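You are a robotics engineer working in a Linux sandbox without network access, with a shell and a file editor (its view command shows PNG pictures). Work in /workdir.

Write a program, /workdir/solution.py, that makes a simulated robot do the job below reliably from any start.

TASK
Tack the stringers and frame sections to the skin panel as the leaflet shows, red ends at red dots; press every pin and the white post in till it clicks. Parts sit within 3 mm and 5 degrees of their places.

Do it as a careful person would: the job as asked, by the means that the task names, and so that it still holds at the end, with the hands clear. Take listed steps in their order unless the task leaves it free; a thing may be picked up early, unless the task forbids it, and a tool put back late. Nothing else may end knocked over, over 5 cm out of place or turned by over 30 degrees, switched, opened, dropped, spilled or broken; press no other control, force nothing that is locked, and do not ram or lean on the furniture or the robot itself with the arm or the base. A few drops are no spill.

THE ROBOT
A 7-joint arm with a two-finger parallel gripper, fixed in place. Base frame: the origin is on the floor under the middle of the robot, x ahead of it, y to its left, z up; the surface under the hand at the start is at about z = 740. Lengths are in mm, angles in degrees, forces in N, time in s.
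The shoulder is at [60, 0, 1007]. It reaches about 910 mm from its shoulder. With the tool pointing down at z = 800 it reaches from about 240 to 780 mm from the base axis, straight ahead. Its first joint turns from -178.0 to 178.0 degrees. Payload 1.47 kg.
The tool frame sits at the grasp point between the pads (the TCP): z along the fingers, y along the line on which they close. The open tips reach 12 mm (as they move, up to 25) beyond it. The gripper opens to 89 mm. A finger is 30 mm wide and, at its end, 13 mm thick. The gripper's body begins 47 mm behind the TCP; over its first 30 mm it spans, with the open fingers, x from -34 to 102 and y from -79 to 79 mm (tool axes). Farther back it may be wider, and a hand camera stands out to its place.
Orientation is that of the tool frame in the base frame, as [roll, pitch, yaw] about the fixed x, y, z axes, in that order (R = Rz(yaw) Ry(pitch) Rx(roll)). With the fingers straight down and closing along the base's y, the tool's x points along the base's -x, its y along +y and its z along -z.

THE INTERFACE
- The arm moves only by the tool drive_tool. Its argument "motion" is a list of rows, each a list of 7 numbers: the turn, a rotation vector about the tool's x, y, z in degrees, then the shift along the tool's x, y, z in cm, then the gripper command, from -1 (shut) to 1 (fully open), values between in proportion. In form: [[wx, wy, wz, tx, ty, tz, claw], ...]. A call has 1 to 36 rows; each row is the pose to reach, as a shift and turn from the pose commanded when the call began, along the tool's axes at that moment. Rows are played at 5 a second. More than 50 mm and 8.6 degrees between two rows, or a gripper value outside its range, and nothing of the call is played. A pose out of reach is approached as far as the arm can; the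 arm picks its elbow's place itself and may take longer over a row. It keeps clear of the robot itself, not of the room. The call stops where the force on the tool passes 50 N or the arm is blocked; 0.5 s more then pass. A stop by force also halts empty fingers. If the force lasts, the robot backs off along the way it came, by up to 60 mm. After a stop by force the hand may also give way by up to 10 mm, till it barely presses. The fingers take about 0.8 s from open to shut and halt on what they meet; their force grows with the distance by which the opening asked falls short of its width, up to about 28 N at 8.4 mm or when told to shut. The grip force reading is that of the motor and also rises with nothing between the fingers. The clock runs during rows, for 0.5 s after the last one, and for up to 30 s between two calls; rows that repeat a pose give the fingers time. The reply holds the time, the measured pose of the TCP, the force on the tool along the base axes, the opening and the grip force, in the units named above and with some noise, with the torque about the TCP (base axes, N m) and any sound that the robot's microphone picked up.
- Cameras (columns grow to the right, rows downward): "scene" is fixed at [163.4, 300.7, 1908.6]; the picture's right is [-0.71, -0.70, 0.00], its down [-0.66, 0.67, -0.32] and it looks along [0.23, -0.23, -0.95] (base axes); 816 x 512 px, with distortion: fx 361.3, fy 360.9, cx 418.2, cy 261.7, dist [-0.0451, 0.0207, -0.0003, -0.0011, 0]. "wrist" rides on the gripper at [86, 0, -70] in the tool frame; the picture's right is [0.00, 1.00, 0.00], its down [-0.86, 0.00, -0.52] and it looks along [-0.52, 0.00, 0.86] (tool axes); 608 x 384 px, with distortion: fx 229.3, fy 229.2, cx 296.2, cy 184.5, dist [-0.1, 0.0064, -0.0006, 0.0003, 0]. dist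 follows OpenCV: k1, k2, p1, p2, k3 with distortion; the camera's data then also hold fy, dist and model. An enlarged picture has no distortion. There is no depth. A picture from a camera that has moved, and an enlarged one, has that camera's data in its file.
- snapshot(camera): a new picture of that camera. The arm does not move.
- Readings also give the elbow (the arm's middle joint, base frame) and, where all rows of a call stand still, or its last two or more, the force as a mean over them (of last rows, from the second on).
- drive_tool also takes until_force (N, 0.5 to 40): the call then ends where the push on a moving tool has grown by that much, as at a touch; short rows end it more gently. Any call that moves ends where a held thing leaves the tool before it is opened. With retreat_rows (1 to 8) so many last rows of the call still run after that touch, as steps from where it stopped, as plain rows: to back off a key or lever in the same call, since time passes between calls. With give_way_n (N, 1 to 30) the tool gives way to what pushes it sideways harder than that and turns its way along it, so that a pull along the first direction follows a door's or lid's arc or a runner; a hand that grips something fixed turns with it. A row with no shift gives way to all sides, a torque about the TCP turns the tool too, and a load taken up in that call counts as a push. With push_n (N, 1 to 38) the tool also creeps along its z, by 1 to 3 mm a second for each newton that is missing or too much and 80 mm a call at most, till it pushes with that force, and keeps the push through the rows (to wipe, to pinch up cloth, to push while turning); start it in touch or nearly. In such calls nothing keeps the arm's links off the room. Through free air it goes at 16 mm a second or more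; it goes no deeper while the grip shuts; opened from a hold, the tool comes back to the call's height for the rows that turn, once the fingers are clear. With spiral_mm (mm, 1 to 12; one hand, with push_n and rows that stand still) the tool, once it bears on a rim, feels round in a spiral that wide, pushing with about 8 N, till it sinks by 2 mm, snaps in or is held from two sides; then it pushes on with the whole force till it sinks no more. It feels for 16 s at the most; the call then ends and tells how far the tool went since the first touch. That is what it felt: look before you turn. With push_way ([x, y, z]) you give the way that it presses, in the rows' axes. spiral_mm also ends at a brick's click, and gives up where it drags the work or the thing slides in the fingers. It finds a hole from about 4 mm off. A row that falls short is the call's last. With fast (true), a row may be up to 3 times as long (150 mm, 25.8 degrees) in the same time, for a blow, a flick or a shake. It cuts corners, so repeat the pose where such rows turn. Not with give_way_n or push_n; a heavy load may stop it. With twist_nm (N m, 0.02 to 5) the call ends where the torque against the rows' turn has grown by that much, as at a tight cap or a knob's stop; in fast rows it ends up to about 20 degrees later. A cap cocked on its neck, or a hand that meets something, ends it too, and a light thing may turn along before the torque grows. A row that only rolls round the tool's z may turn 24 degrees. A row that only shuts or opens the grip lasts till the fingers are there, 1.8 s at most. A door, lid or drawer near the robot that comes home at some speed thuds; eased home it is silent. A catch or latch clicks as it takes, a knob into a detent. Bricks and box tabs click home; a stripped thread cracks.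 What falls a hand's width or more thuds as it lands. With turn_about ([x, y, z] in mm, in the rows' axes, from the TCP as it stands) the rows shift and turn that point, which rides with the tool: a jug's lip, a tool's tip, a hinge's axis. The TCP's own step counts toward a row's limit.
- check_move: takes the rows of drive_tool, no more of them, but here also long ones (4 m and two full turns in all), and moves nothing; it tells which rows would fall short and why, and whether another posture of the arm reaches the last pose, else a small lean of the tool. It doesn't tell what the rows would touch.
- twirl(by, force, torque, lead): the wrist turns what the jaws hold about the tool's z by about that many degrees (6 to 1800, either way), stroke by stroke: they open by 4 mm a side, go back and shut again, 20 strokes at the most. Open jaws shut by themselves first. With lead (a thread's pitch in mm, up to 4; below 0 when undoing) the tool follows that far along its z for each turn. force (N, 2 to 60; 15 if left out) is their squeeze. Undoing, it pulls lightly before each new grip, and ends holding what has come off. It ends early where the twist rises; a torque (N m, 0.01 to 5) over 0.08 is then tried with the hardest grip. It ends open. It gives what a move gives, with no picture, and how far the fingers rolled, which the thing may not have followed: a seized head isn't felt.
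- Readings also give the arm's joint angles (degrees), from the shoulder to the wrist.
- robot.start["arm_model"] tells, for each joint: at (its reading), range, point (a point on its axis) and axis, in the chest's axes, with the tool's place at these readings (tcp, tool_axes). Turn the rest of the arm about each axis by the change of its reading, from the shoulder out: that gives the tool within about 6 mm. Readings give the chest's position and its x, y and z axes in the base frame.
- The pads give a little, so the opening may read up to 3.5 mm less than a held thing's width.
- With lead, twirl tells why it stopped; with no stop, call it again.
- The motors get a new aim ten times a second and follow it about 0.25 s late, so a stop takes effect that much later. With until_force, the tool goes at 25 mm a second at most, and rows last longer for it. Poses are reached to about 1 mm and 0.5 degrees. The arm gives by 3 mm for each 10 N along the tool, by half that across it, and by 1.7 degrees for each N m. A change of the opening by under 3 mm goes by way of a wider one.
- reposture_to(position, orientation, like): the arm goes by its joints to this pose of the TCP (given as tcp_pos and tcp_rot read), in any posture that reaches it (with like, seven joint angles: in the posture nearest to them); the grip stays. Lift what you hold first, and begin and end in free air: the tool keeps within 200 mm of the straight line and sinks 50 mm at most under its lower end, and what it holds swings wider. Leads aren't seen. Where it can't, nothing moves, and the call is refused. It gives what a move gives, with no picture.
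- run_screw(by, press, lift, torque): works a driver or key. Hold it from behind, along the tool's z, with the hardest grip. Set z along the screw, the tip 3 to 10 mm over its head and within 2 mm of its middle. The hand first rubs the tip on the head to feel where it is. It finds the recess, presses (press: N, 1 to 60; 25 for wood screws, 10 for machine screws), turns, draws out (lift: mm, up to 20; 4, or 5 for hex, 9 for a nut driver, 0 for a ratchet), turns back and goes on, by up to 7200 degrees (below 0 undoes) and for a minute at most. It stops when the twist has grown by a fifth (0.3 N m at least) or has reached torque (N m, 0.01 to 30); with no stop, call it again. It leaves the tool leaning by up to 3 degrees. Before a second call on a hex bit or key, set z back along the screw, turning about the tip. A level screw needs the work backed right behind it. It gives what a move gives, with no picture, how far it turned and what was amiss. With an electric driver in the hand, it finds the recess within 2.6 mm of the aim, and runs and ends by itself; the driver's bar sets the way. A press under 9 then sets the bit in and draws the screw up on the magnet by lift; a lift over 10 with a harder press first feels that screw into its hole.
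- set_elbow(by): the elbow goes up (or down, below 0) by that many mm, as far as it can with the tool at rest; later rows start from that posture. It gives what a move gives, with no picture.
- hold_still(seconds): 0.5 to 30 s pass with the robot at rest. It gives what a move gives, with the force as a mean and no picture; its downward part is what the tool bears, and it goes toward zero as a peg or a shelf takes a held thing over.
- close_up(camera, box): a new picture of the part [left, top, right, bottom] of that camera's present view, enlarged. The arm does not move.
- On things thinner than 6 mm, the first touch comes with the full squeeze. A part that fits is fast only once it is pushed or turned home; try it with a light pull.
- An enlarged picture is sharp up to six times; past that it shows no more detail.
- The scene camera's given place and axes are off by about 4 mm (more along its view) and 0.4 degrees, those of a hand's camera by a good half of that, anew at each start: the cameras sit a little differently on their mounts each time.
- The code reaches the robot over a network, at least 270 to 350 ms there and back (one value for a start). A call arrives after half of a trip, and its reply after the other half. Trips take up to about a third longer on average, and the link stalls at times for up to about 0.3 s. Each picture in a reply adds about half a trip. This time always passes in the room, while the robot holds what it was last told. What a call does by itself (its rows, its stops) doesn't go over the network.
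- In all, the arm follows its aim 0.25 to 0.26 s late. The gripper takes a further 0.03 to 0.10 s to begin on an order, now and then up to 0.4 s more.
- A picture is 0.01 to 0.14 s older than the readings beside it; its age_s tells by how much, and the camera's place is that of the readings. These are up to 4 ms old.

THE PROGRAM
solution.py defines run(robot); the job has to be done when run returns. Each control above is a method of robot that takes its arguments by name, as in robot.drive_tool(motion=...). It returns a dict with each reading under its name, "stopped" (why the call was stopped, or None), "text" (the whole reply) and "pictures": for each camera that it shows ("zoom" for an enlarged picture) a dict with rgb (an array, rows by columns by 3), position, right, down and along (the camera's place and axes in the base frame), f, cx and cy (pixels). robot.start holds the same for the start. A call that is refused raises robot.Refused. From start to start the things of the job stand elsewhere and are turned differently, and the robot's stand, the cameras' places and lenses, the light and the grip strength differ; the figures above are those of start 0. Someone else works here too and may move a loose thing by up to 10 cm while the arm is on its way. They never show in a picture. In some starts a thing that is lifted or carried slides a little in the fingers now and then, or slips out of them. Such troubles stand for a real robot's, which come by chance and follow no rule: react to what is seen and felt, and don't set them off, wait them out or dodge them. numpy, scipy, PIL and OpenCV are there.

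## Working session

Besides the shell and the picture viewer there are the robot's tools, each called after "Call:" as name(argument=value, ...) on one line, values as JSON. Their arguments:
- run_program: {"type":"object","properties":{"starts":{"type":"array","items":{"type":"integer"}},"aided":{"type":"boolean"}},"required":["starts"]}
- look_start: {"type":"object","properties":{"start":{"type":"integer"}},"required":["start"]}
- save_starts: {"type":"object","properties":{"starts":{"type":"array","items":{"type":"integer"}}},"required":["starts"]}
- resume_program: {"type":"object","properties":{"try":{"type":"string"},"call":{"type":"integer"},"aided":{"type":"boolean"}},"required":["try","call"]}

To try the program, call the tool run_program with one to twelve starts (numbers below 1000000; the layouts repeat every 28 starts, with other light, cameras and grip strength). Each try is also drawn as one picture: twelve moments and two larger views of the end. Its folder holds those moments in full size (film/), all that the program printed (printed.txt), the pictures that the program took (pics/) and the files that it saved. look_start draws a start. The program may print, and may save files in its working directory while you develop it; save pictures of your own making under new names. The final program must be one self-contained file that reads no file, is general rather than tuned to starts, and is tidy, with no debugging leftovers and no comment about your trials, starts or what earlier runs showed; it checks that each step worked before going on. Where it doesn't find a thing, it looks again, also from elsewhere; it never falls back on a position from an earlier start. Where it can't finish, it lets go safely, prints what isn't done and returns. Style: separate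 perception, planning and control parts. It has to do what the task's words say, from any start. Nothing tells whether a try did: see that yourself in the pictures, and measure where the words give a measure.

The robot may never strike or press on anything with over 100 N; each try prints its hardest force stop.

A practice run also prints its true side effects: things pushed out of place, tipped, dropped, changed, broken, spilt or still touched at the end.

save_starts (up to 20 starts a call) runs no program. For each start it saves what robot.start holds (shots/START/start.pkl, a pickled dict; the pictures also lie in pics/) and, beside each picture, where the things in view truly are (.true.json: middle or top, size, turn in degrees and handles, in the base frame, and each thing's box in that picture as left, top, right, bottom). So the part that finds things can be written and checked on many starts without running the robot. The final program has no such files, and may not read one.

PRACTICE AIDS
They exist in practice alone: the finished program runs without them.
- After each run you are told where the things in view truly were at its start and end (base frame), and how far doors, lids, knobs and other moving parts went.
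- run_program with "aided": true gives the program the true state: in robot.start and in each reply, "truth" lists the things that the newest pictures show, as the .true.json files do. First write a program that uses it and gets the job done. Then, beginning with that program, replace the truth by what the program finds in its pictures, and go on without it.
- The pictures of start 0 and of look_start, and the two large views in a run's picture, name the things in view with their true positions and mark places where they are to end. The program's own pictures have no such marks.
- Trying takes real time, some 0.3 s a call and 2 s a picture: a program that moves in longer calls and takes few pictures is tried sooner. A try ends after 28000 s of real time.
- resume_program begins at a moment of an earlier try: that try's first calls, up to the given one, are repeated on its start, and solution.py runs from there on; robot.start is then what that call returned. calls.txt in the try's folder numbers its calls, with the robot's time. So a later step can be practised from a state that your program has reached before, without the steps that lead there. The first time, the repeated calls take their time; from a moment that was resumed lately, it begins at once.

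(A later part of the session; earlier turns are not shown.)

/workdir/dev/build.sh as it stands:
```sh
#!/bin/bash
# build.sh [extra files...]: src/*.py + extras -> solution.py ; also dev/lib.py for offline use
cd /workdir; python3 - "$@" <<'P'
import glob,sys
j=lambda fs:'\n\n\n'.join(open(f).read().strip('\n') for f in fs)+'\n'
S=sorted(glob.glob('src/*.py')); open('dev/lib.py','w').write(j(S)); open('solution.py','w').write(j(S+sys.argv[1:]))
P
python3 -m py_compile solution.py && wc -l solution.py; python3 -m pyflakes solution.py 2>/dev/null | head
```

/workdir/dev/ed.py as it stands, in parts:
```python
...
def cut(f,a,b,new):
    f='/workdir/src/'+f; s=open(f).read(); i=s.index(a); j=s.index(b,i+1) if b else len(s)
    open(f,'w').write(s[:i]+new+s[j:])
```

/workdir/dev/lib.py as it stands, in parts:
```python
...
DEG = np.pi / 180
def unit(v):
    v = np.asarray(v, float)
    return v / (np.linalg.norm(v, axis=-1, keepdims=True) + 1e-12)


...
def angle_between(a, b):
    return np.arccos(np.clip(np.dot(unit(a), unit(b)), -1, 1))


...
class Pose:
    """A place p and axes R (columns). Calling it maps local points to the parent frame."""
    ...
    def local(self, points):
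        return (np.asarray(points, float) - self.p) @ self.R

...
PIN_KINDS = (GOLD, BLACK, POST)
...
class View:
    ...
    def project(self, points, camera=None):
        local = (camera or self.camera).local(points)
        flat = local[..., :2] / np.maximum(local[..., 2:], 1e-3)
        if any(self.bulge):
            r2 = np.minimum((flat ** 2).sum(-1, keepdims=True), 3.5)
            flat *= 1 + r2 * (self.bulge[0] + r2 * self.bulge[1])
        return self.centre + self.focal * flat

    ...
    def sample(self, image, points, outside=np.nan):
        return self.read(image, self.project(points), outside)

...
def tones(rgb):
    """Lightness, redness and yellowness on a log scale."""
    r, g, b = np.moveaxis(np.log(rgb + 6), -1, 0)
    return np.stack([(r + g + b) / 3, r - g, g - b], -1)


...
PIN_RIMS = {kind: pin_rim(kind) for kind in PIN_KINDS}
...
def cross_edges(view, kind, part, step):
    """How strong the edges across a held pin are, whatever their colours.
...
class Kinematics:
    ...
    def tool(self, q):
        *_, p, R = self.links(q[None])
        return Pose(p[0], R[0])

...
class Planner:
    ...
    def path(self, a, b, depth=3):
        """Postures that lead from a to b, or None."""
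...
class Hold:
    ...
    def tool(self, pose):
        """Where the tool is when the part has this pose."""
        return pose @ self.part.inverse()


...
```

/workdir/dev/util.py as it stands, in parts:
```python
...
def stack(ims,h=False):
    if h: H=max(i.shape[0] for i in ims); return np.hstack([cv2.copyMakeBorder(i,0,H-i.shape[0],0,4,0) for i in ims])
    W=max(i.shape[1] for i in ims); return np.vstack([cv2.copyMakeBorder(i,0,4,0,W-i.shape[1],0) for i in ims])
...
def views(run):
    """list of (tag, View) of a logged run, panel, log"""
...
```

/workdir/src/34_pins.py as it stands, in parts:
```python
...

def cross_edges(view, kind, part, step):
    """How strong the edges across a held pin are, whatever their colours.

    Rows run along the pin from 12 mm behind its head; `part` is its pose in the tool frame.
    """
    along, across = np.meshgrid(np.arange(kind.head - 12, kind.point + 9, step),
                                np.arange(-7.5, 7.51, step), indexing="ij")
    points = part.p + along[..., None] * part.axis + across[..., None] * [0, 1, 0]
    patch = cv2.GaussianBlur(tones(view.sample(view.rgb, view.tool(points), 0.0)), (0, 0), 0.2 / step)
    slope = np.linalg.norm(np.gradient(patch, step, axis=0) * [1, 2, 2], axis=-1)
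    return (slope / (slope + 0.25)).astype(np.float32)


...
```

```bash
cd /workdir && cat src/75_hands* src/80_job* dev/x_job.py dev/x_log.py dev/util.py dev/ed.py dev/t7.py
```

```text
# ======================================================================================
# Control: taking up, carrying, setting and pressing
# ======================================================================================

FEELING_PATTERN = [(0, 0), (2.3, 0), (-2.3, 0), (0, 2), (0, -2), (4.6, 0), (-4.6, 0)]


class Worker:
    """Handles one thing at a time, and checks each step by sight, touch or sound."""

    def __init__(self, arm, bench, lookout):
        self.arm, self.bench, self.lookout = arm, bench, lookout
        self.held = self.hold = self.origin = None

    def planner(self, thing):
        return GraspPlanner(self.arm.kin, self.bench, thing)

    def hover(self, visit):
        """Go to the hover above a visit, with whatever is held."""
        load = None
        if self.held is not None:
            load = self.hold.part(np.vstack([solid.surface() for solid in self.held.kind.solids]))
        planner = Planner(self.arm.kin, self.bench.obstacles([self.held]), load)
        if not self.arm.travel(planner, visit.pose.raised(HOVER), visit.posture):
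            raise Trouble("no free way to the next place")
        self.arm.settle()
        self.check_grip()

    def check_grip(self):
        if self.held is not None and self.arm.gap < self.hold.width - 4.5:
            thing, self.held, self.hold = self.held, None, None
            thing.pose = Pose([*self.arm.pose.p[:2], self.bench.top], thing.pose.R)
            raise Missing(thing, "has left the fingers")

    def approach(self, pose):
        """Go down to a pose in what should be free air."""
        stopped = self.arm.slide(pose, 15, until_force=10)
        self.check_grip()
        if not stopped:
            self.arm.trim()

    def lower(self, pose, force, step=3.0):
        """Go gently down to a pose, or till something resists. Returns the height left."""
        for _ in range(4):
            before = self.arm.pose.p[2]
            stopped = self.arm.slide(pose, step, until_force=force)
            self.check_grip()
            if not stopped or before - self.arm.pose.p[2] < 1.0:
                break
        return self.arm.pose.p[2] - pose.p[2]

    def rise(self, by=HOVER):
        self.arm.slide(self.arm.aim.raised(by), 15)

    def take(self, thing, hold, visit):
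        """Take a thing up in a planned hold."""
        self.arm.grip(visit.opening)
        self.hover(visit)
        self.lookout.confirm(thing)
        pose = hold.tool(thing.pose)
        self.approach(pose.raised(17))
        gripped = self.lower(pose, 4, 4) < 1.5
        if gripped:
            self.arm.grip(0)
            gripped = -4 < self.arm.gap - hold.width < 1.5
        if not gripped:
            self.bench.failed_grips.append(pose)
            self.arm.grip(visit.opening)
            self.rise()
            raise Missing(thing, "was not gripped")
        self.held, self.hold, self.origin = thing, hold, thing.pose
        self.rise()
        self.check_grip()

    def release(self, pose, opening):
        """Open the fingers, note that the held thing has this pose, and lift the hand clear."""
        self.arm.grip(opening)
        self.held.pose = pose
        self.held = self.hold = None
        self.rise()

    def seat_bar(self, place):
        """Lower the held bar on its dowels."""
        bar = self.held
        visit = self.planner(bar).placing(self.hold, place, self.arm.joints)
        if visit is None:
            raise Trouble(f"the {bar.kind.name} cannot be brought to its place in this hold")
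        self.hover(visit)
        self.check_hold()
        self.approach(visit.pose.raised(17))
        left = self.lower(visit.pose.raised(-3), 10) - 3
        note('bar', left)
        if left > 2:
            self.arm.slide(self.arm.aim, rest=3, push_n=12, spiral_mm=4)
            left = self.arm.pose.p[2] - visit.pose.p[2]
            note('spiral', left)
        if left > 2:
            raise Trouble(f"the {bar.kind.name} does not go over its dowels")
        self.release(place, visit.opening)
        bar.placed = True

    def check_hold(self):
        pass

    def set_pin(self, place, visit):
        """Put the held pin into its hole and press it home."""
        pin = self.held
        self.check_hold()
        self.hover(visit)
        self.check_hold()
        self.arm.heard = ""
        clear = pin.kind.shank + 4 - visit.shortfall
        ahead = unit(visit.pose.axis * [1, 1, 0])
        for along, across in FEELING_PATTERN:
            pose = visit.pose.shifted(along * ahead + across * np.cross(UP, ahead))
            self.approach(pose.raised(clear))
            left = visit.shortfall + self.lower(pose, 6, 2)
            note('in', left, visit.shortfall, *self.arm.force)
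            if left < 7.5:
                self.release(place.raised(max(left, 0)), visit.opening)
                return self.press(pin, place)
            self.arm.slide(pose.raised(clear), 10)
        raise Trouble(f"the {pin.kind.name} does not find its hole")

    def press(self, pin, place):
        """Press on the head of a pin that stands in its hole, till it clicks."""
        visit = self.planner(pin).pressing(place, self.arm.joints)
        if visit is None:
            raise Missing(pin, "cannot be pressed")
        self.arm.grip(0)
        self.hover(visit)
        self.approach(visit.pose.raised(12))
        for force in (18, 26, 34):
            self.arm.slide(visit.pose.raised(-14), 2, until_force=force)
            self.arm.settle()
            left = self.arm.pose.p[2] - visit.pose.p[2]
            note('press', left, self.arm.heard)
            if "snap" in self.arm.heard or left < 1:
                break
        self.arm.slide(visit.pose.raised(HOVER), 15)
        if not ("snap" in self.arm.heard and abs(left) < 3 or abs(left) < 1):
            raise Missing(pin, "did not click")
        pin.pose, pin.placed = place, True

    def lay_down(self):
        """Lay the held thing down: a bar where it was, a pin where it is easy to take up."""
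        thing, planner = self.held, self.planner(self.held)
        if isinstance(thing.kind, BarKind):
            pose, visit = self.origin, planner.placing(self.hold, self.origin, self.arm.joints)
        else:
            pose, visit = planner.laying(self.hold, self.arm.joints)
        if visit is None:
            raise Trouble("no free spot on the bench")
        self.hover(visit)
        self.approach(visit.pose.raised(14))
        self.lower(visit.pose, 3)
        self.release(pose, visit.opening)
# ======================================================================================
# The job
# ======================================================================================

class Job:
    """The leaflet's steps in their order, each tried again until it has worked."""

    def __init__(self, robot):
        self.arm, self.bench = Arm(robot), Bench()
        self.lookout = Lookout(self.arm, self.bench)
        self.worker = Worker(self.arm, self.bench, self.lookout)

    def work(self):
        self.lookout.locate_panel()
        self.lookout.survey()
        for kind in (STRINGER, GOLD, FRAME, BLACK, POST):
            for place in kind.places:
                self.fill(kind, self.bench.panel @ place)

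    def fill(self, kind, place):
        """Bring a part of this kind to a place."""
        surveys = 0
        for _ in range(12):
            try:
                if self.worker.held is not None:
                    self.put_away()
                elif self.bench.of(kind, placed=False):
                    step = self.place_bar if isinstance(kind, BarKind) else self.place_pin
                    return step(kind, place)
                elif surveys < 2:
                    surveys += 1
                    self.lookout.survey(0.35 * heading(np.float64(2.4 * surveys))[:2])
            except Missing as trouble:
                note('TROUBLE', str(trouble))
                self.look_for(trouble.thing)
            except Trouble as trouble:
                note('TROUBLE', str(trouble))
        raise Trouble(f"a {kind.name} could not be set")

    def put_away(self):
        self.arm.settle()
        self.worker.check_grip()
        self.worker.rise(30)
        self.worker.lay_down()

    def look_for(self, thing):
        self.bench.forget(thing)
        self.bench.misses.append(thing.pose.p)
        self.worker.rise(30)
        self.lookout.search(thing.pose.p)

    def place_bar(self, kind, place):
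        bar = min(self.bench.of(kind, placed=False),
                  key=lambda bar: np.linalg.norm(bar.pose.p - place.p))
        self.lookout.inspect_bar(bar)
        planner = self.worker.planner(bar)

        def placing_cost(hold):
            visit = planner.placing(hold, place)
            return visit.cost if visit else np.inf
        hold, visit = planner.best_taking(bar_holds(kind), self.arm.joints, placing_cost)
        if hold is None:
            raise Trouble(f"the {kind.name} cannot be gripped")
        self.worker.take(bar, hold, visit)
        self.worker.seat_bar(place)

    def place_pin(self, kind, place):
        direct, carrying = setting_holds(kind), carrying_holds(kind)
        setting = functools.lru_cache(None)(
            lambda hold: self.worker.planner(None).setting(hold, place))

        def setting_cost(hold):
            return setting(hold).cost if setting(hold) else np.inf

        def plan(pin):
            """(rank, hold, visit): rank 0 to set the pin at once, 1 to lay it elsewhere first."""
            planner = self.worker.planner(pin)
            hold, visit = planner.best_taking(direct, self.arm.joints, setting_cost)
            if hold is not None and visit.cost < 4:
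                return 0, hold, visit
            hold, visit = planner.best_taking(carrying, self.arm.joints)
            return (1 if hold else 9), hold, visit

        def promise(pin):
            rank, hold, visit = plan(pin)
            misses = sum(np.linalg.norm(pin.pose.p - p) < 15 for p in self.bench.misses)
            return rank + 0.6 * misses + (0.1 * (hold.cost + visit.cost) if hold else 0)
        pin = min(self.bench.of(kind, placed=False), key=promise)
        for _ in range(3):
            pin = self.lookout.inspect_pin(pin)
            rank, hold, visit = plan(pin)
            note('\n' + kind.name[:5], *self.bench.panel.local(pin.pose.p).round().astype(int), int(100 * pin.score), 'DS'[rank] if hold else 'X', hold and hold.cost, visit and visit.cost, visit and visit.opening)
            if hold is None:
                self.bench.misses.append(pin.pose.p)
                raise Trouble(f"a {kind.name} cannot be gripped where it lies")
            self.worker.take(pin, hold, visit)
            if rank == 0:
                visit = self.worker.planner(pin).setting(hold, place, self.arm.joints)
                return self.worker.set_pin(place, visit)
            self.worker.lay_down()
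        raise Trouble(f"a {kind.name} does not stay where it is laid")


NOTES = []
def note(*a):
    NOTES.append(' '.join(f'{x:.1f}' if isinstance(x, (float, np.floating)) else str(x) for x in a) + f' @{ROBOT[0].n};')
ROBOT = []

class DevWorker(Worker):
    def check_hold(s):
        r = s.arm.robot; r.tag = 'hand'; T = s.arm.pose @ s.hold.part
        if isinstance(s.held.kind, PinKind): s.lookout.camera.shoot(T([(x, y, z) for x in (-36, 36) for y in (-12, 12) for z in (-12, 12)]))
        else: s.lookout.camera.shoot(np.vstack([x.at(T).corners() for x in s.held.kind.solids]))
        r.log['pics'][-1].update(hold=[s.hold.part.p.tolist(), s.hold.part.R.tolist()], kind=s.held.kind.name)
        if 'truth' in r.start:
            r.tag = 'truth'; t = min(r.snapshot(camera='wrist').get('truth'), key=lambda t: np.linalg.norm(t['centre'] - T.p))
            if isinstance(s.held.kind, PinKind):
                note('h', s.arm.gap, str(((t['centre'] - T.p) @ s.arm.pose.R).round().astype(int)), round(t['tilt'] - angle_between(T.axis, -UP) / DEG))
            else: note('\nhand', s.arm.gap, str(T.local(t['centre']).round(1)), t['yaw'], t['tilt'])
        r.tag = ''

@guarded
def run(robot):
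    np.set_printoptions(precision=1, suppress=True); ROBOT[:] = [robot]
    job = Job(robot); job.worker = DevWorker(job.arm, job.bench, job.lookout)
    try: job.work()
    finally:
        open('notes.txt', 'w').write(' '.join(NOTES) + '\n')
        print('placed', sum(t.placed for t in job.bench.things), [n for n in NOTES if 'TROUBLE' in n][:6])
        P = job.bench.panel; C = job.lookout.camera.correction
        robot.log['mount'] = job.lookout.camera.mount.p.tolist(); robot.log['panel'] = [P.p.tolist(), P.R.tolist()]; robot.log['corr'] = [C.p.tolist(), C.R.tolist()]


import json, time
class Logged:
    """dev wrapper: logs calls, refusals and picture metadata"""
    def __init__(s, robot):
        s.r = robot; s.log = {'pics': [], 'refused': [], 'calls': []}; s.tag = ''; s.last = robot.start; s.truth = {}; s.n = 0
    def __getattr__(s, k):
        a = getattr(s.r, k)
        if k in ('start', 'Refused'): return a
        def call(**kw):
            s.n += 1
            try:
                r = a(**kw)
            except s.r.Refused as e:
                s.log['refused'].append(dict(n=s.n, k=k, kw=kw, q=s.last['joint angles'], why=str(e)))
                raise
            if k == 'check_move': return r
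            if 'tcp_pos' in r: s.last = r
            s.log['calls'].append(dict(n=s.n, k=k, tag=s.tag, kw={x: (y if x != 'motion' else [len(y), y[-1]]) for x, y in kw.items()}, **{x: r.get(x) for x in ('time', 'tcp_pos', 'tcp_rot', 'contact_force', 'mean force', 'ft_torque', 'finger_gap', 'finger_force', 'joint angles', 'stopped', 'heard')}))
            if k in ('close_up', 'snapshot'):
                s.log['pics'].append(dict(n=s.n, tag=s.tag, truth=r.get('truth'), pos=s.last['tcp_pos'], rot=s.last['tcp_rot'], gap=s.last['finger_gap']))
            return r
        return call
    def save(s): json.dump(s.log, open('log.json', 'w'))

import traceback
def guarded(f):
    def run(robot):
        robot = Logged(robot); t0 = time.time(); c0 = time.process_time()
        try: f(robot)
        except Exception as e:
            open('error.txt', 'w').write(traceback.format_exc()); print('EXC', repr(e), traceback.extract_tb(e.__traceback__)[-1].lineno)
        robot.save()
        print('wall', round(time.time() - t0), 'cpu', round(time.process_time() - c0), 'refused', len(robot.log['refused']))
    return run
import json,cv2,numpy as np,glob,pickle
def load(f):
    p=json.load(open(f[:-4]+'.json'))
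    for k in ('position','right','down','along'): p[k]=np.array(p[k],float)
    p['rgb']=cv2.imread(f)[:,:,::-1].copy(); return p
def pics(run):
    d=sorted(glob.glob('/workdir/runs/'+run+'*'))[-1]
    return {f.split('/')[-1][:-4]:load(f) for f in sorted(glob.glob(d+'/pics/*.png'))}
from scipy.spatial.transform import Rotation as Rot
def cam(p,x=None):
    R=np.array([p['right'],p['down'],p['along']]).T; U,_,V=np.linalg.svd(R); R=U@V
    if x is None: return p['position'],R
    return p['position']+R@x[:3],R@Rot.from_rotvec(x[3:6]).as_matrix()
def proj(p,X,x=None):
    c,R=cam(p,x); w=(np.asarray(X,float)-c)@R; a=w[...,0]/w[...,2]; b=w[...,1]/w[...,2]
    k=p.get('dist',[0,0]); r2=a*a+b*b; d=1+k[0]*r2+k[1]*r2*r2
    return np.stack([p['cx']-.25+p['f']*a*d,p['cy']-.25+p['f']*b*d],-1)
def plane(p,o,ea,eb,ra,rb,s,x=None,grid=10):
    A,B=np.meshgrid(np.arange(ra[0],ra[1],1/s),np.arange(rb[0],rb[1],1/s))
    X=np.array(o)+A[...,None]*np.array(ea)+B[...,None]*np.array(eb); uv=proj(p,X,x).astype(np.float32)
    im=cv2.remap(p['rgb'],uv[...,0],uv[...,1],cv2.INTER_CUBIC)[:,:,::-1].copy()
    if grid:
        for a in range(int(np.ceil(ra[0]/grid))*grid,int(ra[1]),grid):
            u=int(round((a-ra[0])*s)); im[::4,min(u,im.shape[1]-1)]=(255,0,0); cv2.putText(im,str(a),(u+1,10),0,.33,(255,0,255),1)
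        for b in range(int(np.ceil(rb[0]/grid))*grid,int(rb[1]),grid):
            v=int(round((b-rb[0])*s)); im[min(v,im.shape[0]-1),::4]=(255,0,0); cv2.putText(im,str(b),(1,v-1),0,.33,(255,0,255),1)
    return im
def stack(ims,h=False):
    if h: H=max(i.shape[0] for i in ims); return np.hstack([cv2.copyMakeBorder(i,0,H-i.shape[0],0,4,0) for i in ims])
    W=max(i.shape[1] for i in ims); return np.vstack([cv2.copyMakeBorder(i,0,4,0,W-i.shape[1],0) for i in ims])
def true_panel(s):
    from lib import Pose,rot_z
    T=json.load(open(f'/workdir/shots/{s}/pics/000_scene.true.json'))['things']+json.load(open(f'/workdir/shots/{s}/pics/000_wrist.true.json'))['things']
    fr=[t for t in T if t['name']=='frame section']
    a=np.radians(round((fr[0]['yaw']+90)/45)*45); R=rot_z(a)
    c=max((np.array(t['centre']) for t in fr),key=lambda c:c@R[:,1])
    return Pose(np.r_[(c+R@[-35.3,236,0])[:2],762.4],R)
def views(run):
    """list of (tag, View) of a logged run, panel, log"""
    from lib import Pose,View
    d=sorted(glob.glob('/workdir/runs/'+run+'*'))[-1]; L=json.load(open(d+'/log.json'))
    C=Pose(*L['corr']) if 'corr' in L else None; out=[]
    fs=sorted(glob.glob(d+'/pics/*zoom.png'),key=lambda f:int(f.split('/')[-1].split('_')[0]))
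    for f,m in zip(fs,[p for p in L['pics'] if p['tag']!='truth']):
        T=Pose(m['pos'],Rot.from_euler('xyz',m['rot'],degrees=True).as_matrix()); v=View(dict(load(f),position=T(L.get('mount',[85.66,0,-70.25]))),C,T,m['gap']); v.tag=m['tag']; v.file=f; v.n=m['n']; v.meta=m; out.append(v)
    return out,(Pose(*L['panel']) if 'panel' in L else None),L
def true_pin(t):
    from lib import pose_along,heading,DEG,GOLD,BLACK,POST,UP
    k=GOLD if 'gold' in t['name'] else BLACK if 'black' in t['name'] else POST
    tl=t['tilt']*DEG
    return k,pose_along(np.array(t['centre'])+[0,0,.2],heading(np.float64((t['yaw']+90)*DEG))*np.sin(tl)-UP*np.cos(tl))
def sub(f,*pairs):
    f='/workdir/src/'+f if '/' not in f else f
    s=open(f).read()
    for a,b in zip(pairs[::2],pairs[1::2]):
        assert s.count(a)==1,(s.count(a),a)
        s=s.replace(a,b)
    open(f,'w').write(s)
def cut(f,a,b,new):
    f='/workdir/src/'+f; s=open(f).read(); i=s.index(a); j=s.index(b,i+1) if b else len(s)
    open(f,'w').write(s[:i]+new+s[j:])
import sys,time; sys.path.insert(0,'dev')
from lib import *; from util import *
for run in sys.argv[1:]:
    V,P,L=views(run); out=[]; H=[v for v in V if v.tag=='hand' and 'p' in v.meta['kind']]
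    for u,v in zip(H[::2],H[1::2]):
            k={x.name:x for x in PIN_KINDS}[v.meta['kind']]; a,f,s=movement_in_hand(u,v,k,Pose(*v.meta['hold']))
            out.append(f'{k.name[0]}{a:.1f}/{f/DEG:.1f}/{s*100:.0f}')
    print(run,*out)
```

```bash
cd /workdir && ls runs | tail -30; ls runs/020_start3; for s in 0 1 3; do echo "== $s"; sed 's/ @[0-9]*;/;/g' runs/020_start$s/notes.txt | cut -c1-260; done; python3 dev/t7.py 020_start0 020_start1 020_start3
```

```text
002_start0
003_start0
004_start0
005_start0
006_start0
007_start0
008_start0
009_start0
010_start0
012_start0
013_start0
016_start7
017_start0
017_start10
017_start2
017_start3
017_start5
017_start6
017_start7
017_start8
018_start0
019_start0
020_start0
020_start1
020_start3
calls.txt
film
film.png
log.json
notes.txt
pics
printed.txt
solution.py
== 0

hand 9.0 [0.9 5.4 9.2] -90.0 2; bar 0.8; 
hand 8.9 [0.2 5.2 9.6] -90.0 2; bar 0.2; 
gold  -178 424 -16 84 D 0.2 0.7 26; h 14.1 [-1  0 -1] 0; h 14.1 [-1  0 -1] 0; in 4.1 3.5 -1.4 -0.2 3.6; press -0.4 snap; 
gold  -47 484 -16 84 D 0.0 0.6 26; h 14.5 [-1  1  0] 0; h 14.5 [-1  0  1] 2; in 5.4 3.5 -1.8 0.9 4.5; press -0.3 snap; 
gold  -163 337 -16 82 D 0.0 1.1 26; h 14.4 [-1  0 -1] 0; h 14.4 [-2  0  0] 1; in 4.9 3.5 0.8 -0.2 2.6; press -0.6 snap; 
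gold  -137 448 -16 83 D 0.0 1.9 26; h 14.4 [ 0  0 -1] 0; h 14.4 [0 0 0] 1; in 6.2 6.0 0.1 0.0 2.6; press -0.7 snap; 
gold  134 451 -16 83 S 0.0 0.2 26; 
gold  59 282 -16 83 D 0.3 1.1 26; h 13.8 [-1  0  1] 1; h 13.8 [-1  0  1] 1; in 6.7 6.0 0.0 0.0 2.2; press -0.4 snap; 
gold  -87 419 -16 81 S 0.9 2.1 19; 
gold  -80 478 -16 84 D 0.0 1.3 26; h 14.1 [-1 -1  1] 0; h 14.1 [0 0 0] 1; in 5.0 3.5 -0.6 1.1 4.5; press -0.4 snap; 
hand 9.6 [ 1.5  9.9 19.2] -90.0 2; bar 0.9; 
hand 9.8 [-0.1  9.6 19.7] -90.0 2; bar 0.5; 
black -33 -519 -16 76 D 0.0 0.9 26; h 14.3 [ 1 -1  1] 0; h 14.3 [1 0 1] 0; in 5.7 3.5 0.4 -0.7 4.2; press -1.1 snap; 
black -161 -191 -16 73 S 0.0 0.4 26; 
black -20 -263 -16 79 D 0.0 1.4 26; h 13.8 [0 0 0] 0; h 13.8 [-1 -1  0] 0; in 4.3 3.5 -0.5 0.4 5.2; press -1.2 snap; 
black 225 -252 -16 82 S 0.0 0.8 26; 
black -20 -261 -16 78 D 0.3 1.1 26; h 14.4 [ 0 -1  1] -1; h 14.4 [ 0 -1  1] 2; in 4.9 3.5 -2.4 -1.2 3.8; press -1.1 snap; 
black 225 -458 -16 74 S 0.4 0.9 26; 
black -21 -257 -16 80 D 0.3 1.2 26; h 14.0 [0 0 0] -1; h 14.0 [0 0 0] 1; in 5.0 3.5 -0.9 -0.1 4.6; press -0.9 snap; 
black -66 -422 -16 68 S 0.9 0.7 19; 
black -41 -280 -16 77 D 0.3 0.9 26; h 14.2 [0 0 1] 0; h 14.2 [-1  0  0] 0; in 5.2 3.5 -1.2 -0.2 3.2; press -1.2 snap; 
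black 251 -393 -16 74 X None None None; TROUBLE a black pin cannot be gripped where it lies; 
black 251 -393 -16 75 X None None None; TROUBLE a black pin cannot be gripped where it lies; 
black 251 -393 -16 76 X None None None; TROUBLE a black pin cannot be gripped where it lies; 
black 251 -393 -16 75 X None None None; TROUBLE a black pin cannot be gripped where it lies; 
black 251 -393 -16 78 X None None None; TROUBLE a black pin cannot be gripped where it lies; 
black 251 -393 -16 75 X None None None; TROUBLE a black pin cannot be gripped where it lies; 
black 251 -393 -16 75 X None None None; TROUBLE a black pin cannot be gripped where it lies; 
black 251 -393 -16 76 X None None None; TROUBLE a black pin cannot be gripped where it lies; 
black 251 -393 -16 75 X None None None; TROUBLE a black pin cannot be gripped where it lies; 
black 251 -393 -16 74 X None None None; TROUBLE a black pin cannot be gripped where it lies; 
black 251 -393 -16 75 X None None None; TROUBLE a black pin cannot be gripped where it lies; 
black 251 -393 -16 75 X None None None; TROUBLE a black pin cannot be gripped where it lies;
== 1

hand 8.7 [-0.1  5.2 10.8] -90.0 2; bar 0.3; 
hand 8.6 [ 0.3  5.4 10.7] -90.0 2; bar -0.1; 
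gold  91 481 -16 82 D 0.0 0.8 26; h 14.4 [-1  0 -1] 0; h 14.4 [-1  0 -1] 1; in 5.4 3.5 -0.5 -1.5 3.3; press -0.1 snap; 
gold  270 343 -16 83 D 0.3 1.7 26; h 14.5 [0 1 0] 0; h 13.9 [-1  0 -1] 1; in 4.8 3.5 -0.3 1.0 1.9; press -0.0 snap; 
gold  -25 479 -16 81 D 0.0 2.7 26; h 14.4 [-1  0 -1] 0; h 14.4 [-1  0  0] 1; in 5.2 3.5 0.7 0.5 2.3; press -0.5 snap; 
gold  -174 195 -16 83 S 0.0 0.2 26; 
gold  -41 275 -16 83 D 0.3 1.1 26; h 14.3 [-1  1 -1] 0; h 14.3 [-1  0  0] 2; in 5.2 3.5 -1.4 0.3 3.2; press -0.5 snap; 
gold  126 413 -16 89 S 0.2 0.9 22; 
gold  -41 278 -16 81 D 0.3 1.3 26; h 14.0 [-1  0  0] 0; h 14.0 [-14  -2   9] 34; in 17.5 3.5 -0.5 0.2 -0.5; in 17.1 3.5 -0.3 -0.6 0.6; in 4.5 3.5 1.4 0.2 4.0; press -14.0 ; TROUBLE a gold pin did not click; TROUBLE a gold pin is not where it was seen; TROUBLE 
gold  -90 412 -16 78 X None None None; TROUBLE a gold pin cannot be gripped where it lies; 
gold  -90 412 -16 80 X None None None; TROUBLE a gold pin cannot be gripped where it lies; 
gold  -90 412 -16 81 X None None None; TROUBLE a gold pin cannot be gripped where it lies; 
gold  -90 412 -16 82 X None None None; TROUBLE a gold pin cannot be gripped where it lies; TROUBLE a gold pin is not where it was seen; TROUBLE a gold pin is not where it was seen; TROUBLE a gold pin is not where it was seen; TROUBLE a gold pin is not where it
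== 3

hand 8.9 [0.8 5.6 6.1] -90.0 2; bar 4.1; spiral 3.0; TROUBLE the stringer does not go over its dowels; 
hand 8.8 [-0.3  4.9  9.3] -90.0 2; bar 1.0; 
hand 8.9 [0.2 5.2 9.8] -90.0 2; bar 0.7; 
gold  -171 363 -16 87 D 0.0 0.7 26; h 14.3 [-1  0 -1] 0; h 13.6 [-2  0 -1] 2; in 4.6 3.5 -1.6 -1.1 3.5; press -0.3 snap; 
gold  228 269 -16 88 D 0.2 0.7 26; h 14.0 [-2 -1 -1] 0; h 14.0 [-2  0 -1] 1; in 5.1 3.5 -0.5 0.6 2.4; press 4.7 ; press -0.5 snap; 
gold  178 388 -16 87 D 0.3 2.1 26; h 14.5 [ 0 -1 -1] 0; h 14.5 [-1  0 -1] 1; in 5.1 3.5 -0.3 -0.6 4.5; press -0.2 snap; 
gold  -112 480 -16 87 D 0.3 3.2 26; h 14.4 [-2  0  0] 0; h 14.4 [-1  0 -1] 0; in 4.5 3.5 -0.6 -3.1 4.6; press 0.1 snap; 
gold  62 488 -16 84 S 0.0 0.3 26; 
gold  -21 282 -16 84 D 0.0 1.4 26; h 13.8 [-1  0 -2] 0; h 13.8 [-1  1 -2] 1; in 7.1 6.0 -0.4 -2.5 3.9; press -0.2 snap; 
gold  221 364 -16 86 S 0.4 0.5 26; 
gold  -20 262 -16 85 D 0.3 1.0 26; h 13.9 [-2  0  0] 0; h 13.9 [-2  0  0] 2; in 6.7 6.0 -0.8 -1.2 3.1; press -0.0 snap; 
hand 9.7 [ 0.9  9.4 18.9] -90.0 2; bar 0.7; 
hand 9.7 [-1.6  9.8 19.8] -90.0 2; bar 0.0; 
black -122 -458 -16 76 D 0.0 0.4 26; h 14.4 [0 0 1] 0; h 14.4 [-1  0  2] 1; in 5.9 3.5 -2.1 -0.1 4.6; press -0.8 snap; 
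black -57 -480 -16 75 D 0.0 0.5 26; h 14.1 [-1  0  1] 0; h 14.1 [-1  0  0] 0; in 5.3 3.5 -1.3 -0.9 4.5; press -0.6 snap; 
black 237 -389 -16 79 D 0.0 0.5 26; h 14.3 [2 0 1] 0; h 14.3 [ 1 -1  2] 1; in 5.3 3.5 -0.2 -0.5 0.0; press -0.8 snap; 
black -136 -350 -16 79 D 0.0 1.0 26; h 14.4 [1 1 1] 0; h 14.4 [0 0 2] 0; in 5.6 3.5 -1.6 -1.2 3.9; press -0.6 snap; 
black -179 -287 -16 74 D 0.3 1.6 26; h 14.4 [0 0 1] -1; h 14.4 [ 1 -1  1] 0; in 4.9 3.5 -1.6 0.1 2.8; press -0.8 snap; 
black -145 -206 -16 70 S 0.9 0.9 26; 
black 60 -259 -16 75 D 0.3 1.1 26; h 14.2 [-1  0 -1] -1; h 14.2 [-1  0 -1] 2; in 12.5 3.5 -0.1 -1.1 0.3; in 4.2 3.5 -0.1 1.2 3.4; press -0.8 snap; 
white -159 -386 -13 79 S 0.2 0.1 30; 
white -121 -502 -13 77 D 0.3 1.2 30; h 17.6 [ -75 -379  -49] -89; h 17.6 [-1 43 60] 0; in 4.8 3.5 0.6 0.2 0.3; press -2.3 snap;
020_start0 g0.5/-0.4/68 g-0.2/-0.4/85 g0.2/0.0/56 g0.1/-0.8/61 g0.2/-1.0/78 g0.1/-0.4/75 b0.0/0.0/62 b0.0/0.0/68 b0.1/-0.5/85 b0.0/0.0/51 b0.1/-0.5/62
020_start1 g-0.3/-0.4/83 g-0.3/-1.5/62 g-0.1/0.0/82 g-0.1/-2.0/75 g2.6/-10.7/48
020_start3 g-0.3/-3.2/72 g-0.1/-0.3/69 g0.3/-1.0/63 g0.3/0.0/70 g0.3/-0.4/61 g0.5/0.0/68 b0.1/-0.4/60 b0.1/0.0/70 b0.4/-0.4/86 b-0.2/-0.4/66 b0.5/0.5/52 b0.6/-0.5/72 w1.2/-9.8/57
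```

View /workdir/start0/pics/000_scene.png

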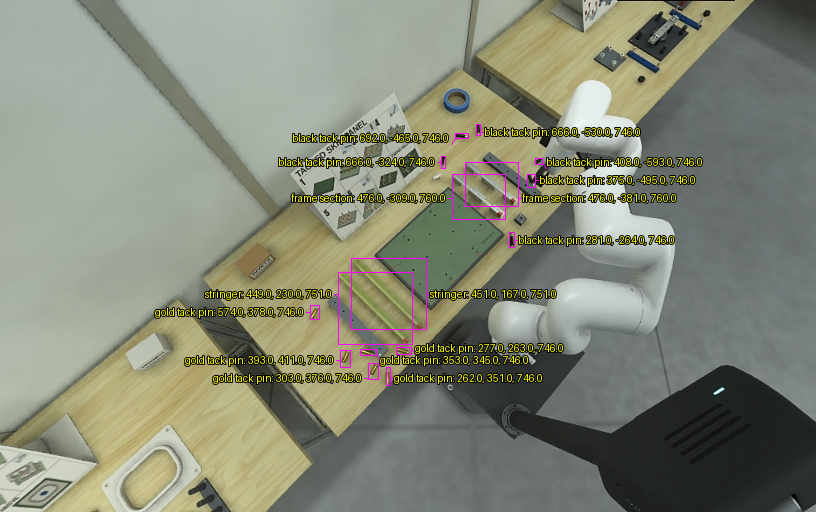

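```bash
cd /workdir && cat > dev/t9.py <<'E'
import sys,time; sys.path.insert(0,'dev')
from lib import *; from util import *
np.set_printoptions(precision=2,suppress=True,linewidth=200)
for run,idx in (('020_start3',-1),('020_start3',0),('020_start1',-1),('020_start3',-2)):
    V,P,L=views(run); H=[v for v in V if v.tag=='hand' and 'p' in v.meta['kind']]
    u,v=list(zip(H[::2],H[1::2]))[idx]
    kind={x.name:x for x in PIN_KINDS}[v.meta['kind']]; part=Pose(*v.meta['hold']); step=.1
    old,new=(cross_edges(w,kind,part,step) for w in (u,v))
    print(run,kind.name,u.n,v.n)
    for low, high in ((kind.head - 5, kind.head + 7), (kind.shoulder - 5, kind.shoulder + 5)):
        first, last = (round((s - kind.head + 12) / step) for s in (low, high))
        fit = cv2.matchTemplate(new[first - 60:last + 60], old[first:last, 18:-18], cv2.TM_CCOEFF_NORMED).max(1)
        print((fit[30:91:3]*100).astype(int))
E
python3 dev/t9.py; cat dev/hand.py
```

```text
020_start3 white post 753 762
[-35 -31 -25 -18 -14 -11  -4   9  26  43  50  49  50  54  56  50  36  23  18  18  17]
[ 32   9 -10 -17 -19 -16  -4  19  50  78  69  32   0 -17 -30 -36 -30 -10  21  48  51]
020_start3 gold pin 141 146
[ 35  34  29  24  24  30  40  53  67  73  68  56  44  31  20  13  11   9   4  -4 -13]
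[ 3  8 15 26 46 62 71 68 58 46 37 31 27 24 19 14 11  9  7  7  7]
020_start1 gold pin 304 310
[ -1  -6  -9 -10  -7   0   9  14  21  27  33  33  31  28  29  30  37  46  50  51  48]
[-23 -15  -4   7  16  23  27  31  35  39  42  46  47  43  34  21  10   3  -1  -5  -9]
020_start3 black pin 686 692
[26 26 26 25 24 22 23 26 32 40 54 72 80 68 51 37 27 19 13  5  0]
[-2  0  4  8 11 12 13 17 26 39 55 68 70 59 41 24 14 13 13 13 10]
import sys; sys.path.insert(0,'dev')
from lib import *; from util import *
ims=[]
for run in sys.argv[1].split(','):
  V,P,L=views(run+'*'); N=[int(x) for x in sys.argv[2:]]
  for v,m in zip(V,L['pics'] if 0 else [p for p in L['pics'] if p['tag']!='truth']): pass
  fs={int(f.split('/')[-1].split('_')[0]):f for f in glob.glob(glob.glob('/workdir/runs/'+run+'*')[0]+'/pics/*zoom.png')}
  zs=[p for p in L['pics'] if p['tag']!='truth']
  for f,m in zip([fs[k] for k in sorted(fs)],zs):
    if (m['n'] in N) if N else m['tag']=='hand':
        im=cv2.imread(f); cv2.putText(im,str(m['n']),(5,25),0,.9,(255,0,255),2); ims.append(cv2.resize(im,None,fx=.62,fy=.62,interpolation=cv2.INTER_AREA))
cv2.imwrite('pics/a.png',stack([stack(ims[i:i+4],True) for i in range(0,len(ims),4)]))
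```

```bash
cd /workdir && cat > dev/t9.py <<'E'
import sys,time; sys.path.insert(0,'dev')
from lib import *; from util import *
ims=[]
for run,idx in (('020_start3',-1),('020_start3',0),('020_start1',-1),('020_start3',-2),('020_start0',2),('020_start0',-2)):
    V,P,L=views(run); H=[v for v in V if v.tag=='hand' and 'p' in v.meta['kind']]
    for view in list(zip(H[::2],H[1::2]))[idx]:
        kind={x.name:x for x in PIN_KINDS}[view.meta['kind']]; part=Pose(*view.meta['hold']); step=.16
        along, across = np.meshgrid(np.arange(kind.head - 12, kind.point + 12, step), np.arange(-9.5, 9.51, step), indexing="ij")
        points = part.p + along[..., None] * part.axis + across[..., None] * [0, 1, 0]
        ims.append(view.sample(view.rgb, view.tool(points), 0.0)[::-1,:,::-1].astype(np.uint8))
cv2.imwrite('pics/a.png',stack(ims,True))
E
python3 dev/t9.py
```

```text
(no output)
```

View /workdir/pics/a.png

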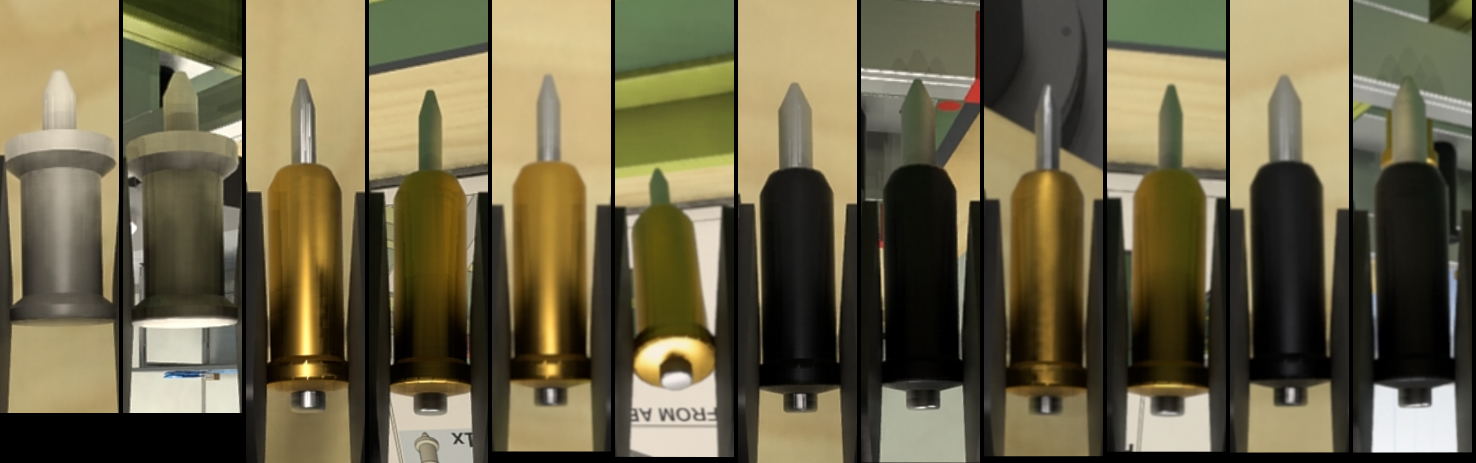

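```bash
cd /workdir && cat > dev/t9.py <<'E'
import sys,time; sys.path.insert(0,'dev')
from lib import *; from util import *
np.set_printoptions(precision=1,suppress=True,linewidth=200)
def rim_pairs(view, kind, middles, axes, band):
    s, across, bulge, out_along, out_across, room, _, _ = PIN_RIMS[kind].T
    sight = unit(middles - view.camera.p)
    sideways = unit(np.cross(axes, sight))
    lengthwise = np.cross(sight, sideways)
    radial = np.cross(sideways, axes)
    radial *= np.sign((radial * lengthwise).sum(1, keepdims=True))
    rim = middles[:, None] + np.c_[s, across, bulge] @ np.stack([axes, sideways, radial], 1)
    out = np.c_[out_along, out_across] @ np.stack([lengthwise, sideways], 1)
    return np.stack([rim - out * np.minimum(band, room)[:, None], rim + out * band])
def held(view,kind,part):
    T=view.tool@part
    tone=cv2.GaussianBlur(tones(view.rgb),(0,0),1.2)*np.float32([1,2,2])
    sl,sw,y0,y1=(a.ravel() for a in np.meshgrid(np.arange(-6,6.1,.3),np.arange(-12,12.1,1.5)*DEG,np.arange(-.9,.91,.3),np.arange(-1,1.01,.5)))
    Y=view.tool.R[:,1]; N=np.cross(Y,T.axis)
    ring=T([kind.head+2,0,0])+sl[:,None]*T.axis+y0[:,None]*Y
    axes=unit(T.axis+np.tan(sw)[:,None]*N+(y1/40)[:,None]*Y)
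    mid=ring-(kind.head+2)*axes
    a,b=view.sample(tone,rim_pairs(view,kind,mid,axes,0.45),0.)
    d=np.linalg.norm(a-b,axis=-1); e=d/(d+.25)
    R=PIN_RIMS[kind]; groups=[(R[:,3]<0),(R[:,3]>0),(R[:,3]==0)&(R[:,0]>kind.shoulder),(R[:,3]==0)&(R[:,0]<kind.shoulder)]
    G=np.stack([e[:,g].mean(1) for g in groups],1); s=G.mean(1); i=s.argmax()
    return sl[i],sw[i]/DEG,s[i],G[i]
for run in sys.argv[1:]:
    V,P,L=views(run); H=[v for v in V if v.tag=='hand' and 'p' in v.meta['kind']]; out=[]
    for view in H:
        kind={x.name:x for x in PIN_KINDS}[view.meta['kind']]; part=Pose(*view.meta['hold']); t=time.time()
        a,b,c,G=held(view,kind,part); out.append(f'{kind.name[0]}{a:.1f}/{b:.0f}/{c*100:.0f}')
    print(run,' '.join(x+(' |' if i%2 else '') for i,x in enumerate(out)),time.time()-t)
E
python3 dev/t9.py 020_start0 020_start1 020_start3
```

```text
020_start0 g-0.0/-12/67 g0.3/-12/74 | g0.9/-12/69 g0.6/-12/73 | g-0.0/-12/70 g0.3/-12/72 | g1.8/-12/71 g1.8/-12/69 | g1.2/-12/66 g1.5/-12/69 | g0.9/-12/69 g0.9/-12/71 | b2.7/-12/69 b2.4/-12/72 | b0.6/-12/70 b0.6/-12/75 | b1.8/-12/69 b1.5/-12/69 | b1.2/-12/70 b1.2/-12/75 | b0.6/-12/66 b0.9/-12/70 | 0.28339099884033203
020_start1 g0.3/-12/69 g-0.0/-12/73 | g0.6/-12/68 g-0.0/-12/72 | g0.9/-12/69 g0.6/-12/74 | g0.9/-12/69 g0.6/-12/72 | g1.5/-12/68 g-5.7/-10/47 | 0.33698272705078125
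020_start3 g1.2/-12/71 g-0.0/-12/73 | g-0.0/-12/70 g-0.0/-12/75 | g0.9/-12/70 g0.9/-12/74 | g0.3/-12/70 g0.6/-12/75 | g0.3/-12/72 g0.6/-12/70 | g0.6/-12/67 g1.2/-12/70 | b2.7/-12/73 b2.7/-12/73 | b2.1/-12/71 b2.1/-12/75 | b3.0/-12/68 b3.3/-12/73 | b3.9/-12/70 b3.6/-12/73 | b2.1/-12/69 b2.4/-12/75 | b0.3/-12/70 b0.9/-12/69 | w3.6/-7/49 w2.1/12/63 | 0.29877710342407227
```

```bash
cd /workdir && cat >> dev/t9.py <<'E'
if len(sys.argv)==1:
    ims=[]
    V,P,L=views('020_start3'); H=[v for v in V if v.tag=='hand' and 'p' in v.meta['kind']]
    for view in (H[0],H[1],H[-3],H[-1]):
        kind={x.name:x for x in PIN_KINDS}[view.meta['kind']]; part=Pose(*view.meta['hold']); T=view.tool@part
        a,b,c,G=held(view,kind,part); print(a,b,c,G*100, part.p, part.axis)
        im=view.rgb[:,:,::-1].astype(np.uint8).copy(); im=cv2.resize(im,None,fx=2,fy=2)
        N=np.cross(view.tool.R[:,1],T.axis); ax=unit(T.axis+np.tan(b*DEG)*N); m=T([kind.head+2+a,0,0])-(kind.head+2)*ax
        for (mm,aa),col in (((T.p,T.axis),(255,0,0)),((m,ax),(0,0,255))):
            px=view.project(rim_pairs(view,kind,mm[None],aa[None],0.0)[0,0])*2+.5
            for x,y in px: cv2.circle(im,(int(x),int(y)),2,col,-1)
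        w=im.shape[1]; ims.append(im[:,w//2-150:w//2+150])
    cv2.imwrite('pics/a.png',stack(ims,True))
E
python3 dev/t9.py
```

```text
1.1999999999999957 -12.0 0.71489865 [73.3 69.8 61.9 81. ] [-1.8  0.  34.6] [0.5 0.  0.8]
-3.552713678800501e-15 -12.0 0.72501844 [68.5 68.1 73.1 80.3] [-1.8  0.  34.6] [0.5 0.  0.8]
0.8999999999999959 -12.0 0.685456 [78.4 60.2 52.9 82.7] [-0.   0.  34.5] [0.6 0.  0.8]
2.0999999999999943 12.0 0.62778074 [81.9 38.7 66.8 63.7] [-0.8  0.  30.2] [0.6 0.  0.8]
```

View /workdir/pics/a.png

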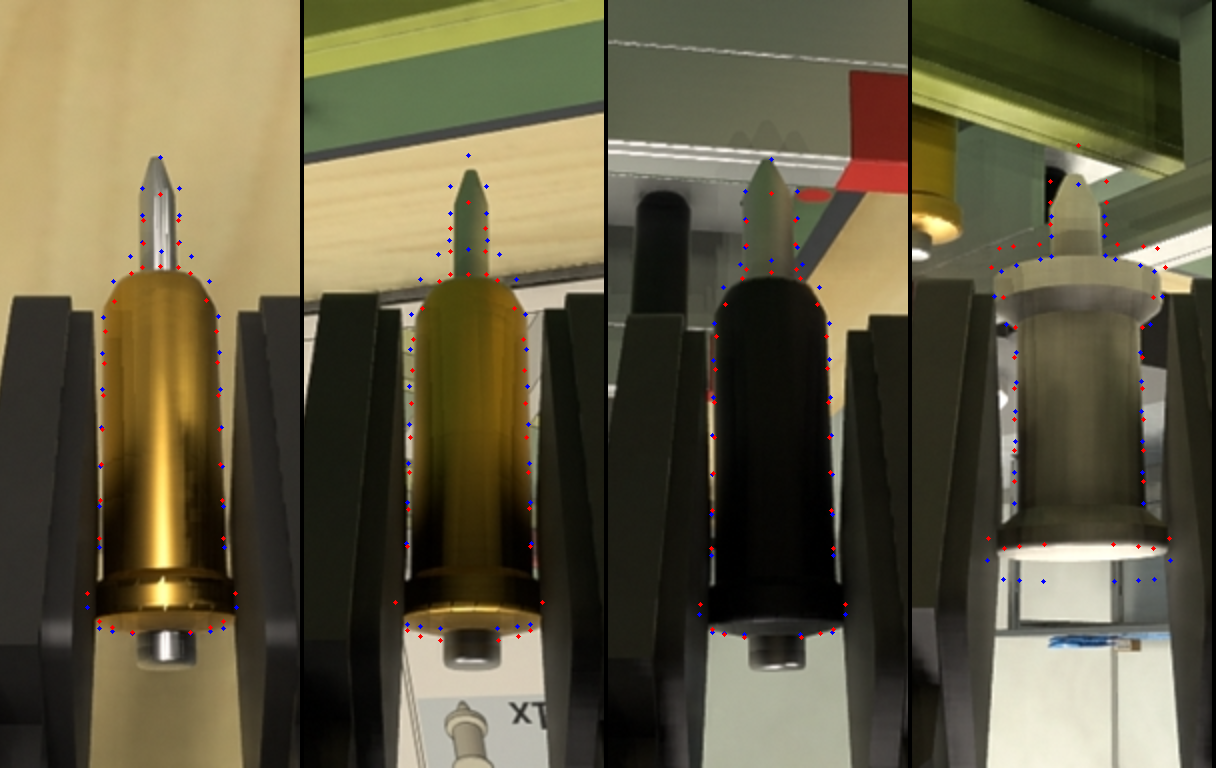

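```bash
cd /workdir && python3 - <<'E'
import sys; sys.path.insert(0,'dev')
from ed import *
cut('34_pins.py','def cross_edges',None,'''def edge_field(view, kind, part, step):
    """Direction and strength of the edges about a held pin, whatever their colours.

    Rows run along the pin from 12 mm behind its head; `part` is its pose in the tool frame.
    Also returns how far each point lies inside the pin's outline.
    """
    along, across = np.meshgrid(np.arange(kind.head - 12, kind.point + 10, step),
                                np.arange(-9.5, 9.51, step), indexing="ij")
    points = part.p + along[..., None] * part.axis + across[..., None] * [0, 1, 0]
    patch = tones(view.sample(view.rgb, view.tool(points), 0.0)) * [1, 2, 2]
    lengthwise, sideways = np.gradient(cv2.GaussianBlur(patch, (0, 0), 0.2 / step), step, axis=(0, 1))
    field = ((lengthwise + 1j * sideways) ** 2).sum(-1)
    field /= abs(field) + 0.06
    depth = np.min([np.interp(along + shift, *np.array(kind.outline).T, 0, 0)
                    for shift in (-4, 0, 4)], 0) - abs(across)
    return np.dstack([field.real, field.imag]).astype(np.float32), depth


def movement_in_hand(before, after, kind, part):
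    """How a held pin has moved between two views: (slide, swing about its ring, likeness)."""
    step, reach, shifts, matches = 0.1, 50, [], []
    (old, depth), (new, _) = (edge_field(view, kind, part, step) for view in (before, after))
    old[(depth > 1.2) | (depth < -6)] = 0
    for low, high, margin in ((kind.head - 5, kind.head + 4, 45), (kind.shoulder - 4, kind.point + 3, 20)):
        first, last = (round((s - kind.head + 12) / step) for s in (low, high))
        pattern = old[first:last, margin:-margin]
        fit = cv2.matchTemplate(new[first - reach:last + reach, margin - 20:190 - margin + 20], pattern,
                                cv2.TM_CCORR).max(1) / (pattern ** 2).sum()
        shifts.append((fit.argmax() - reach) * step)
        matches.append(fit.max())
    sight = unit(part([kind.shoulder, 0, 0]) - before.tool.local(before.camera.p))
    lever = (kind.shoulder - kind.head + 4) / np.tan(angle_between(sight, part.axis))
    return shifts[0], (shifts[1] - shifts[0]) / lever, min(matches)
''')
E
dev/build.sh dev/x_log.py dev/x_job.py; python3 dev/t7.py 020_start0 020_start1 020_start3
```

```text
2105 solution.py
020_start0 g0.5/-0.3/49 g-0.2/-0.7/60 g0.2/-0.7/40 g0.2/-1.1/59 g0.3/-1.8/63 g0.2/-1.1/61 b0.1/0.0/54 b0.1/-1.1/47 b0.1/-0.9/59 b0.1/-1.3/53 b0.2/-0.4/49
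020_start1 g-0.2/-1.0/62 g-0.2/-2.2/60 g0.0/-0.7/61 g0.0/-2.6/54 g2.5/-9.5/7
020_start3 g-0.2/-3.8/42 g0.0/-0.9/61 g0.4/-0.9/59 g0.4/-0.9/53 g0.4/-0.7/53 g0.6/-0.9/63 b0.1/-0.3/62 b0.2/-0.7/59 b0.4/-0.3/75 b-0.1/-1.0/41 b0.6/0.0/43 b0.7/-0.9/45 w0.0/-1.1/74
```

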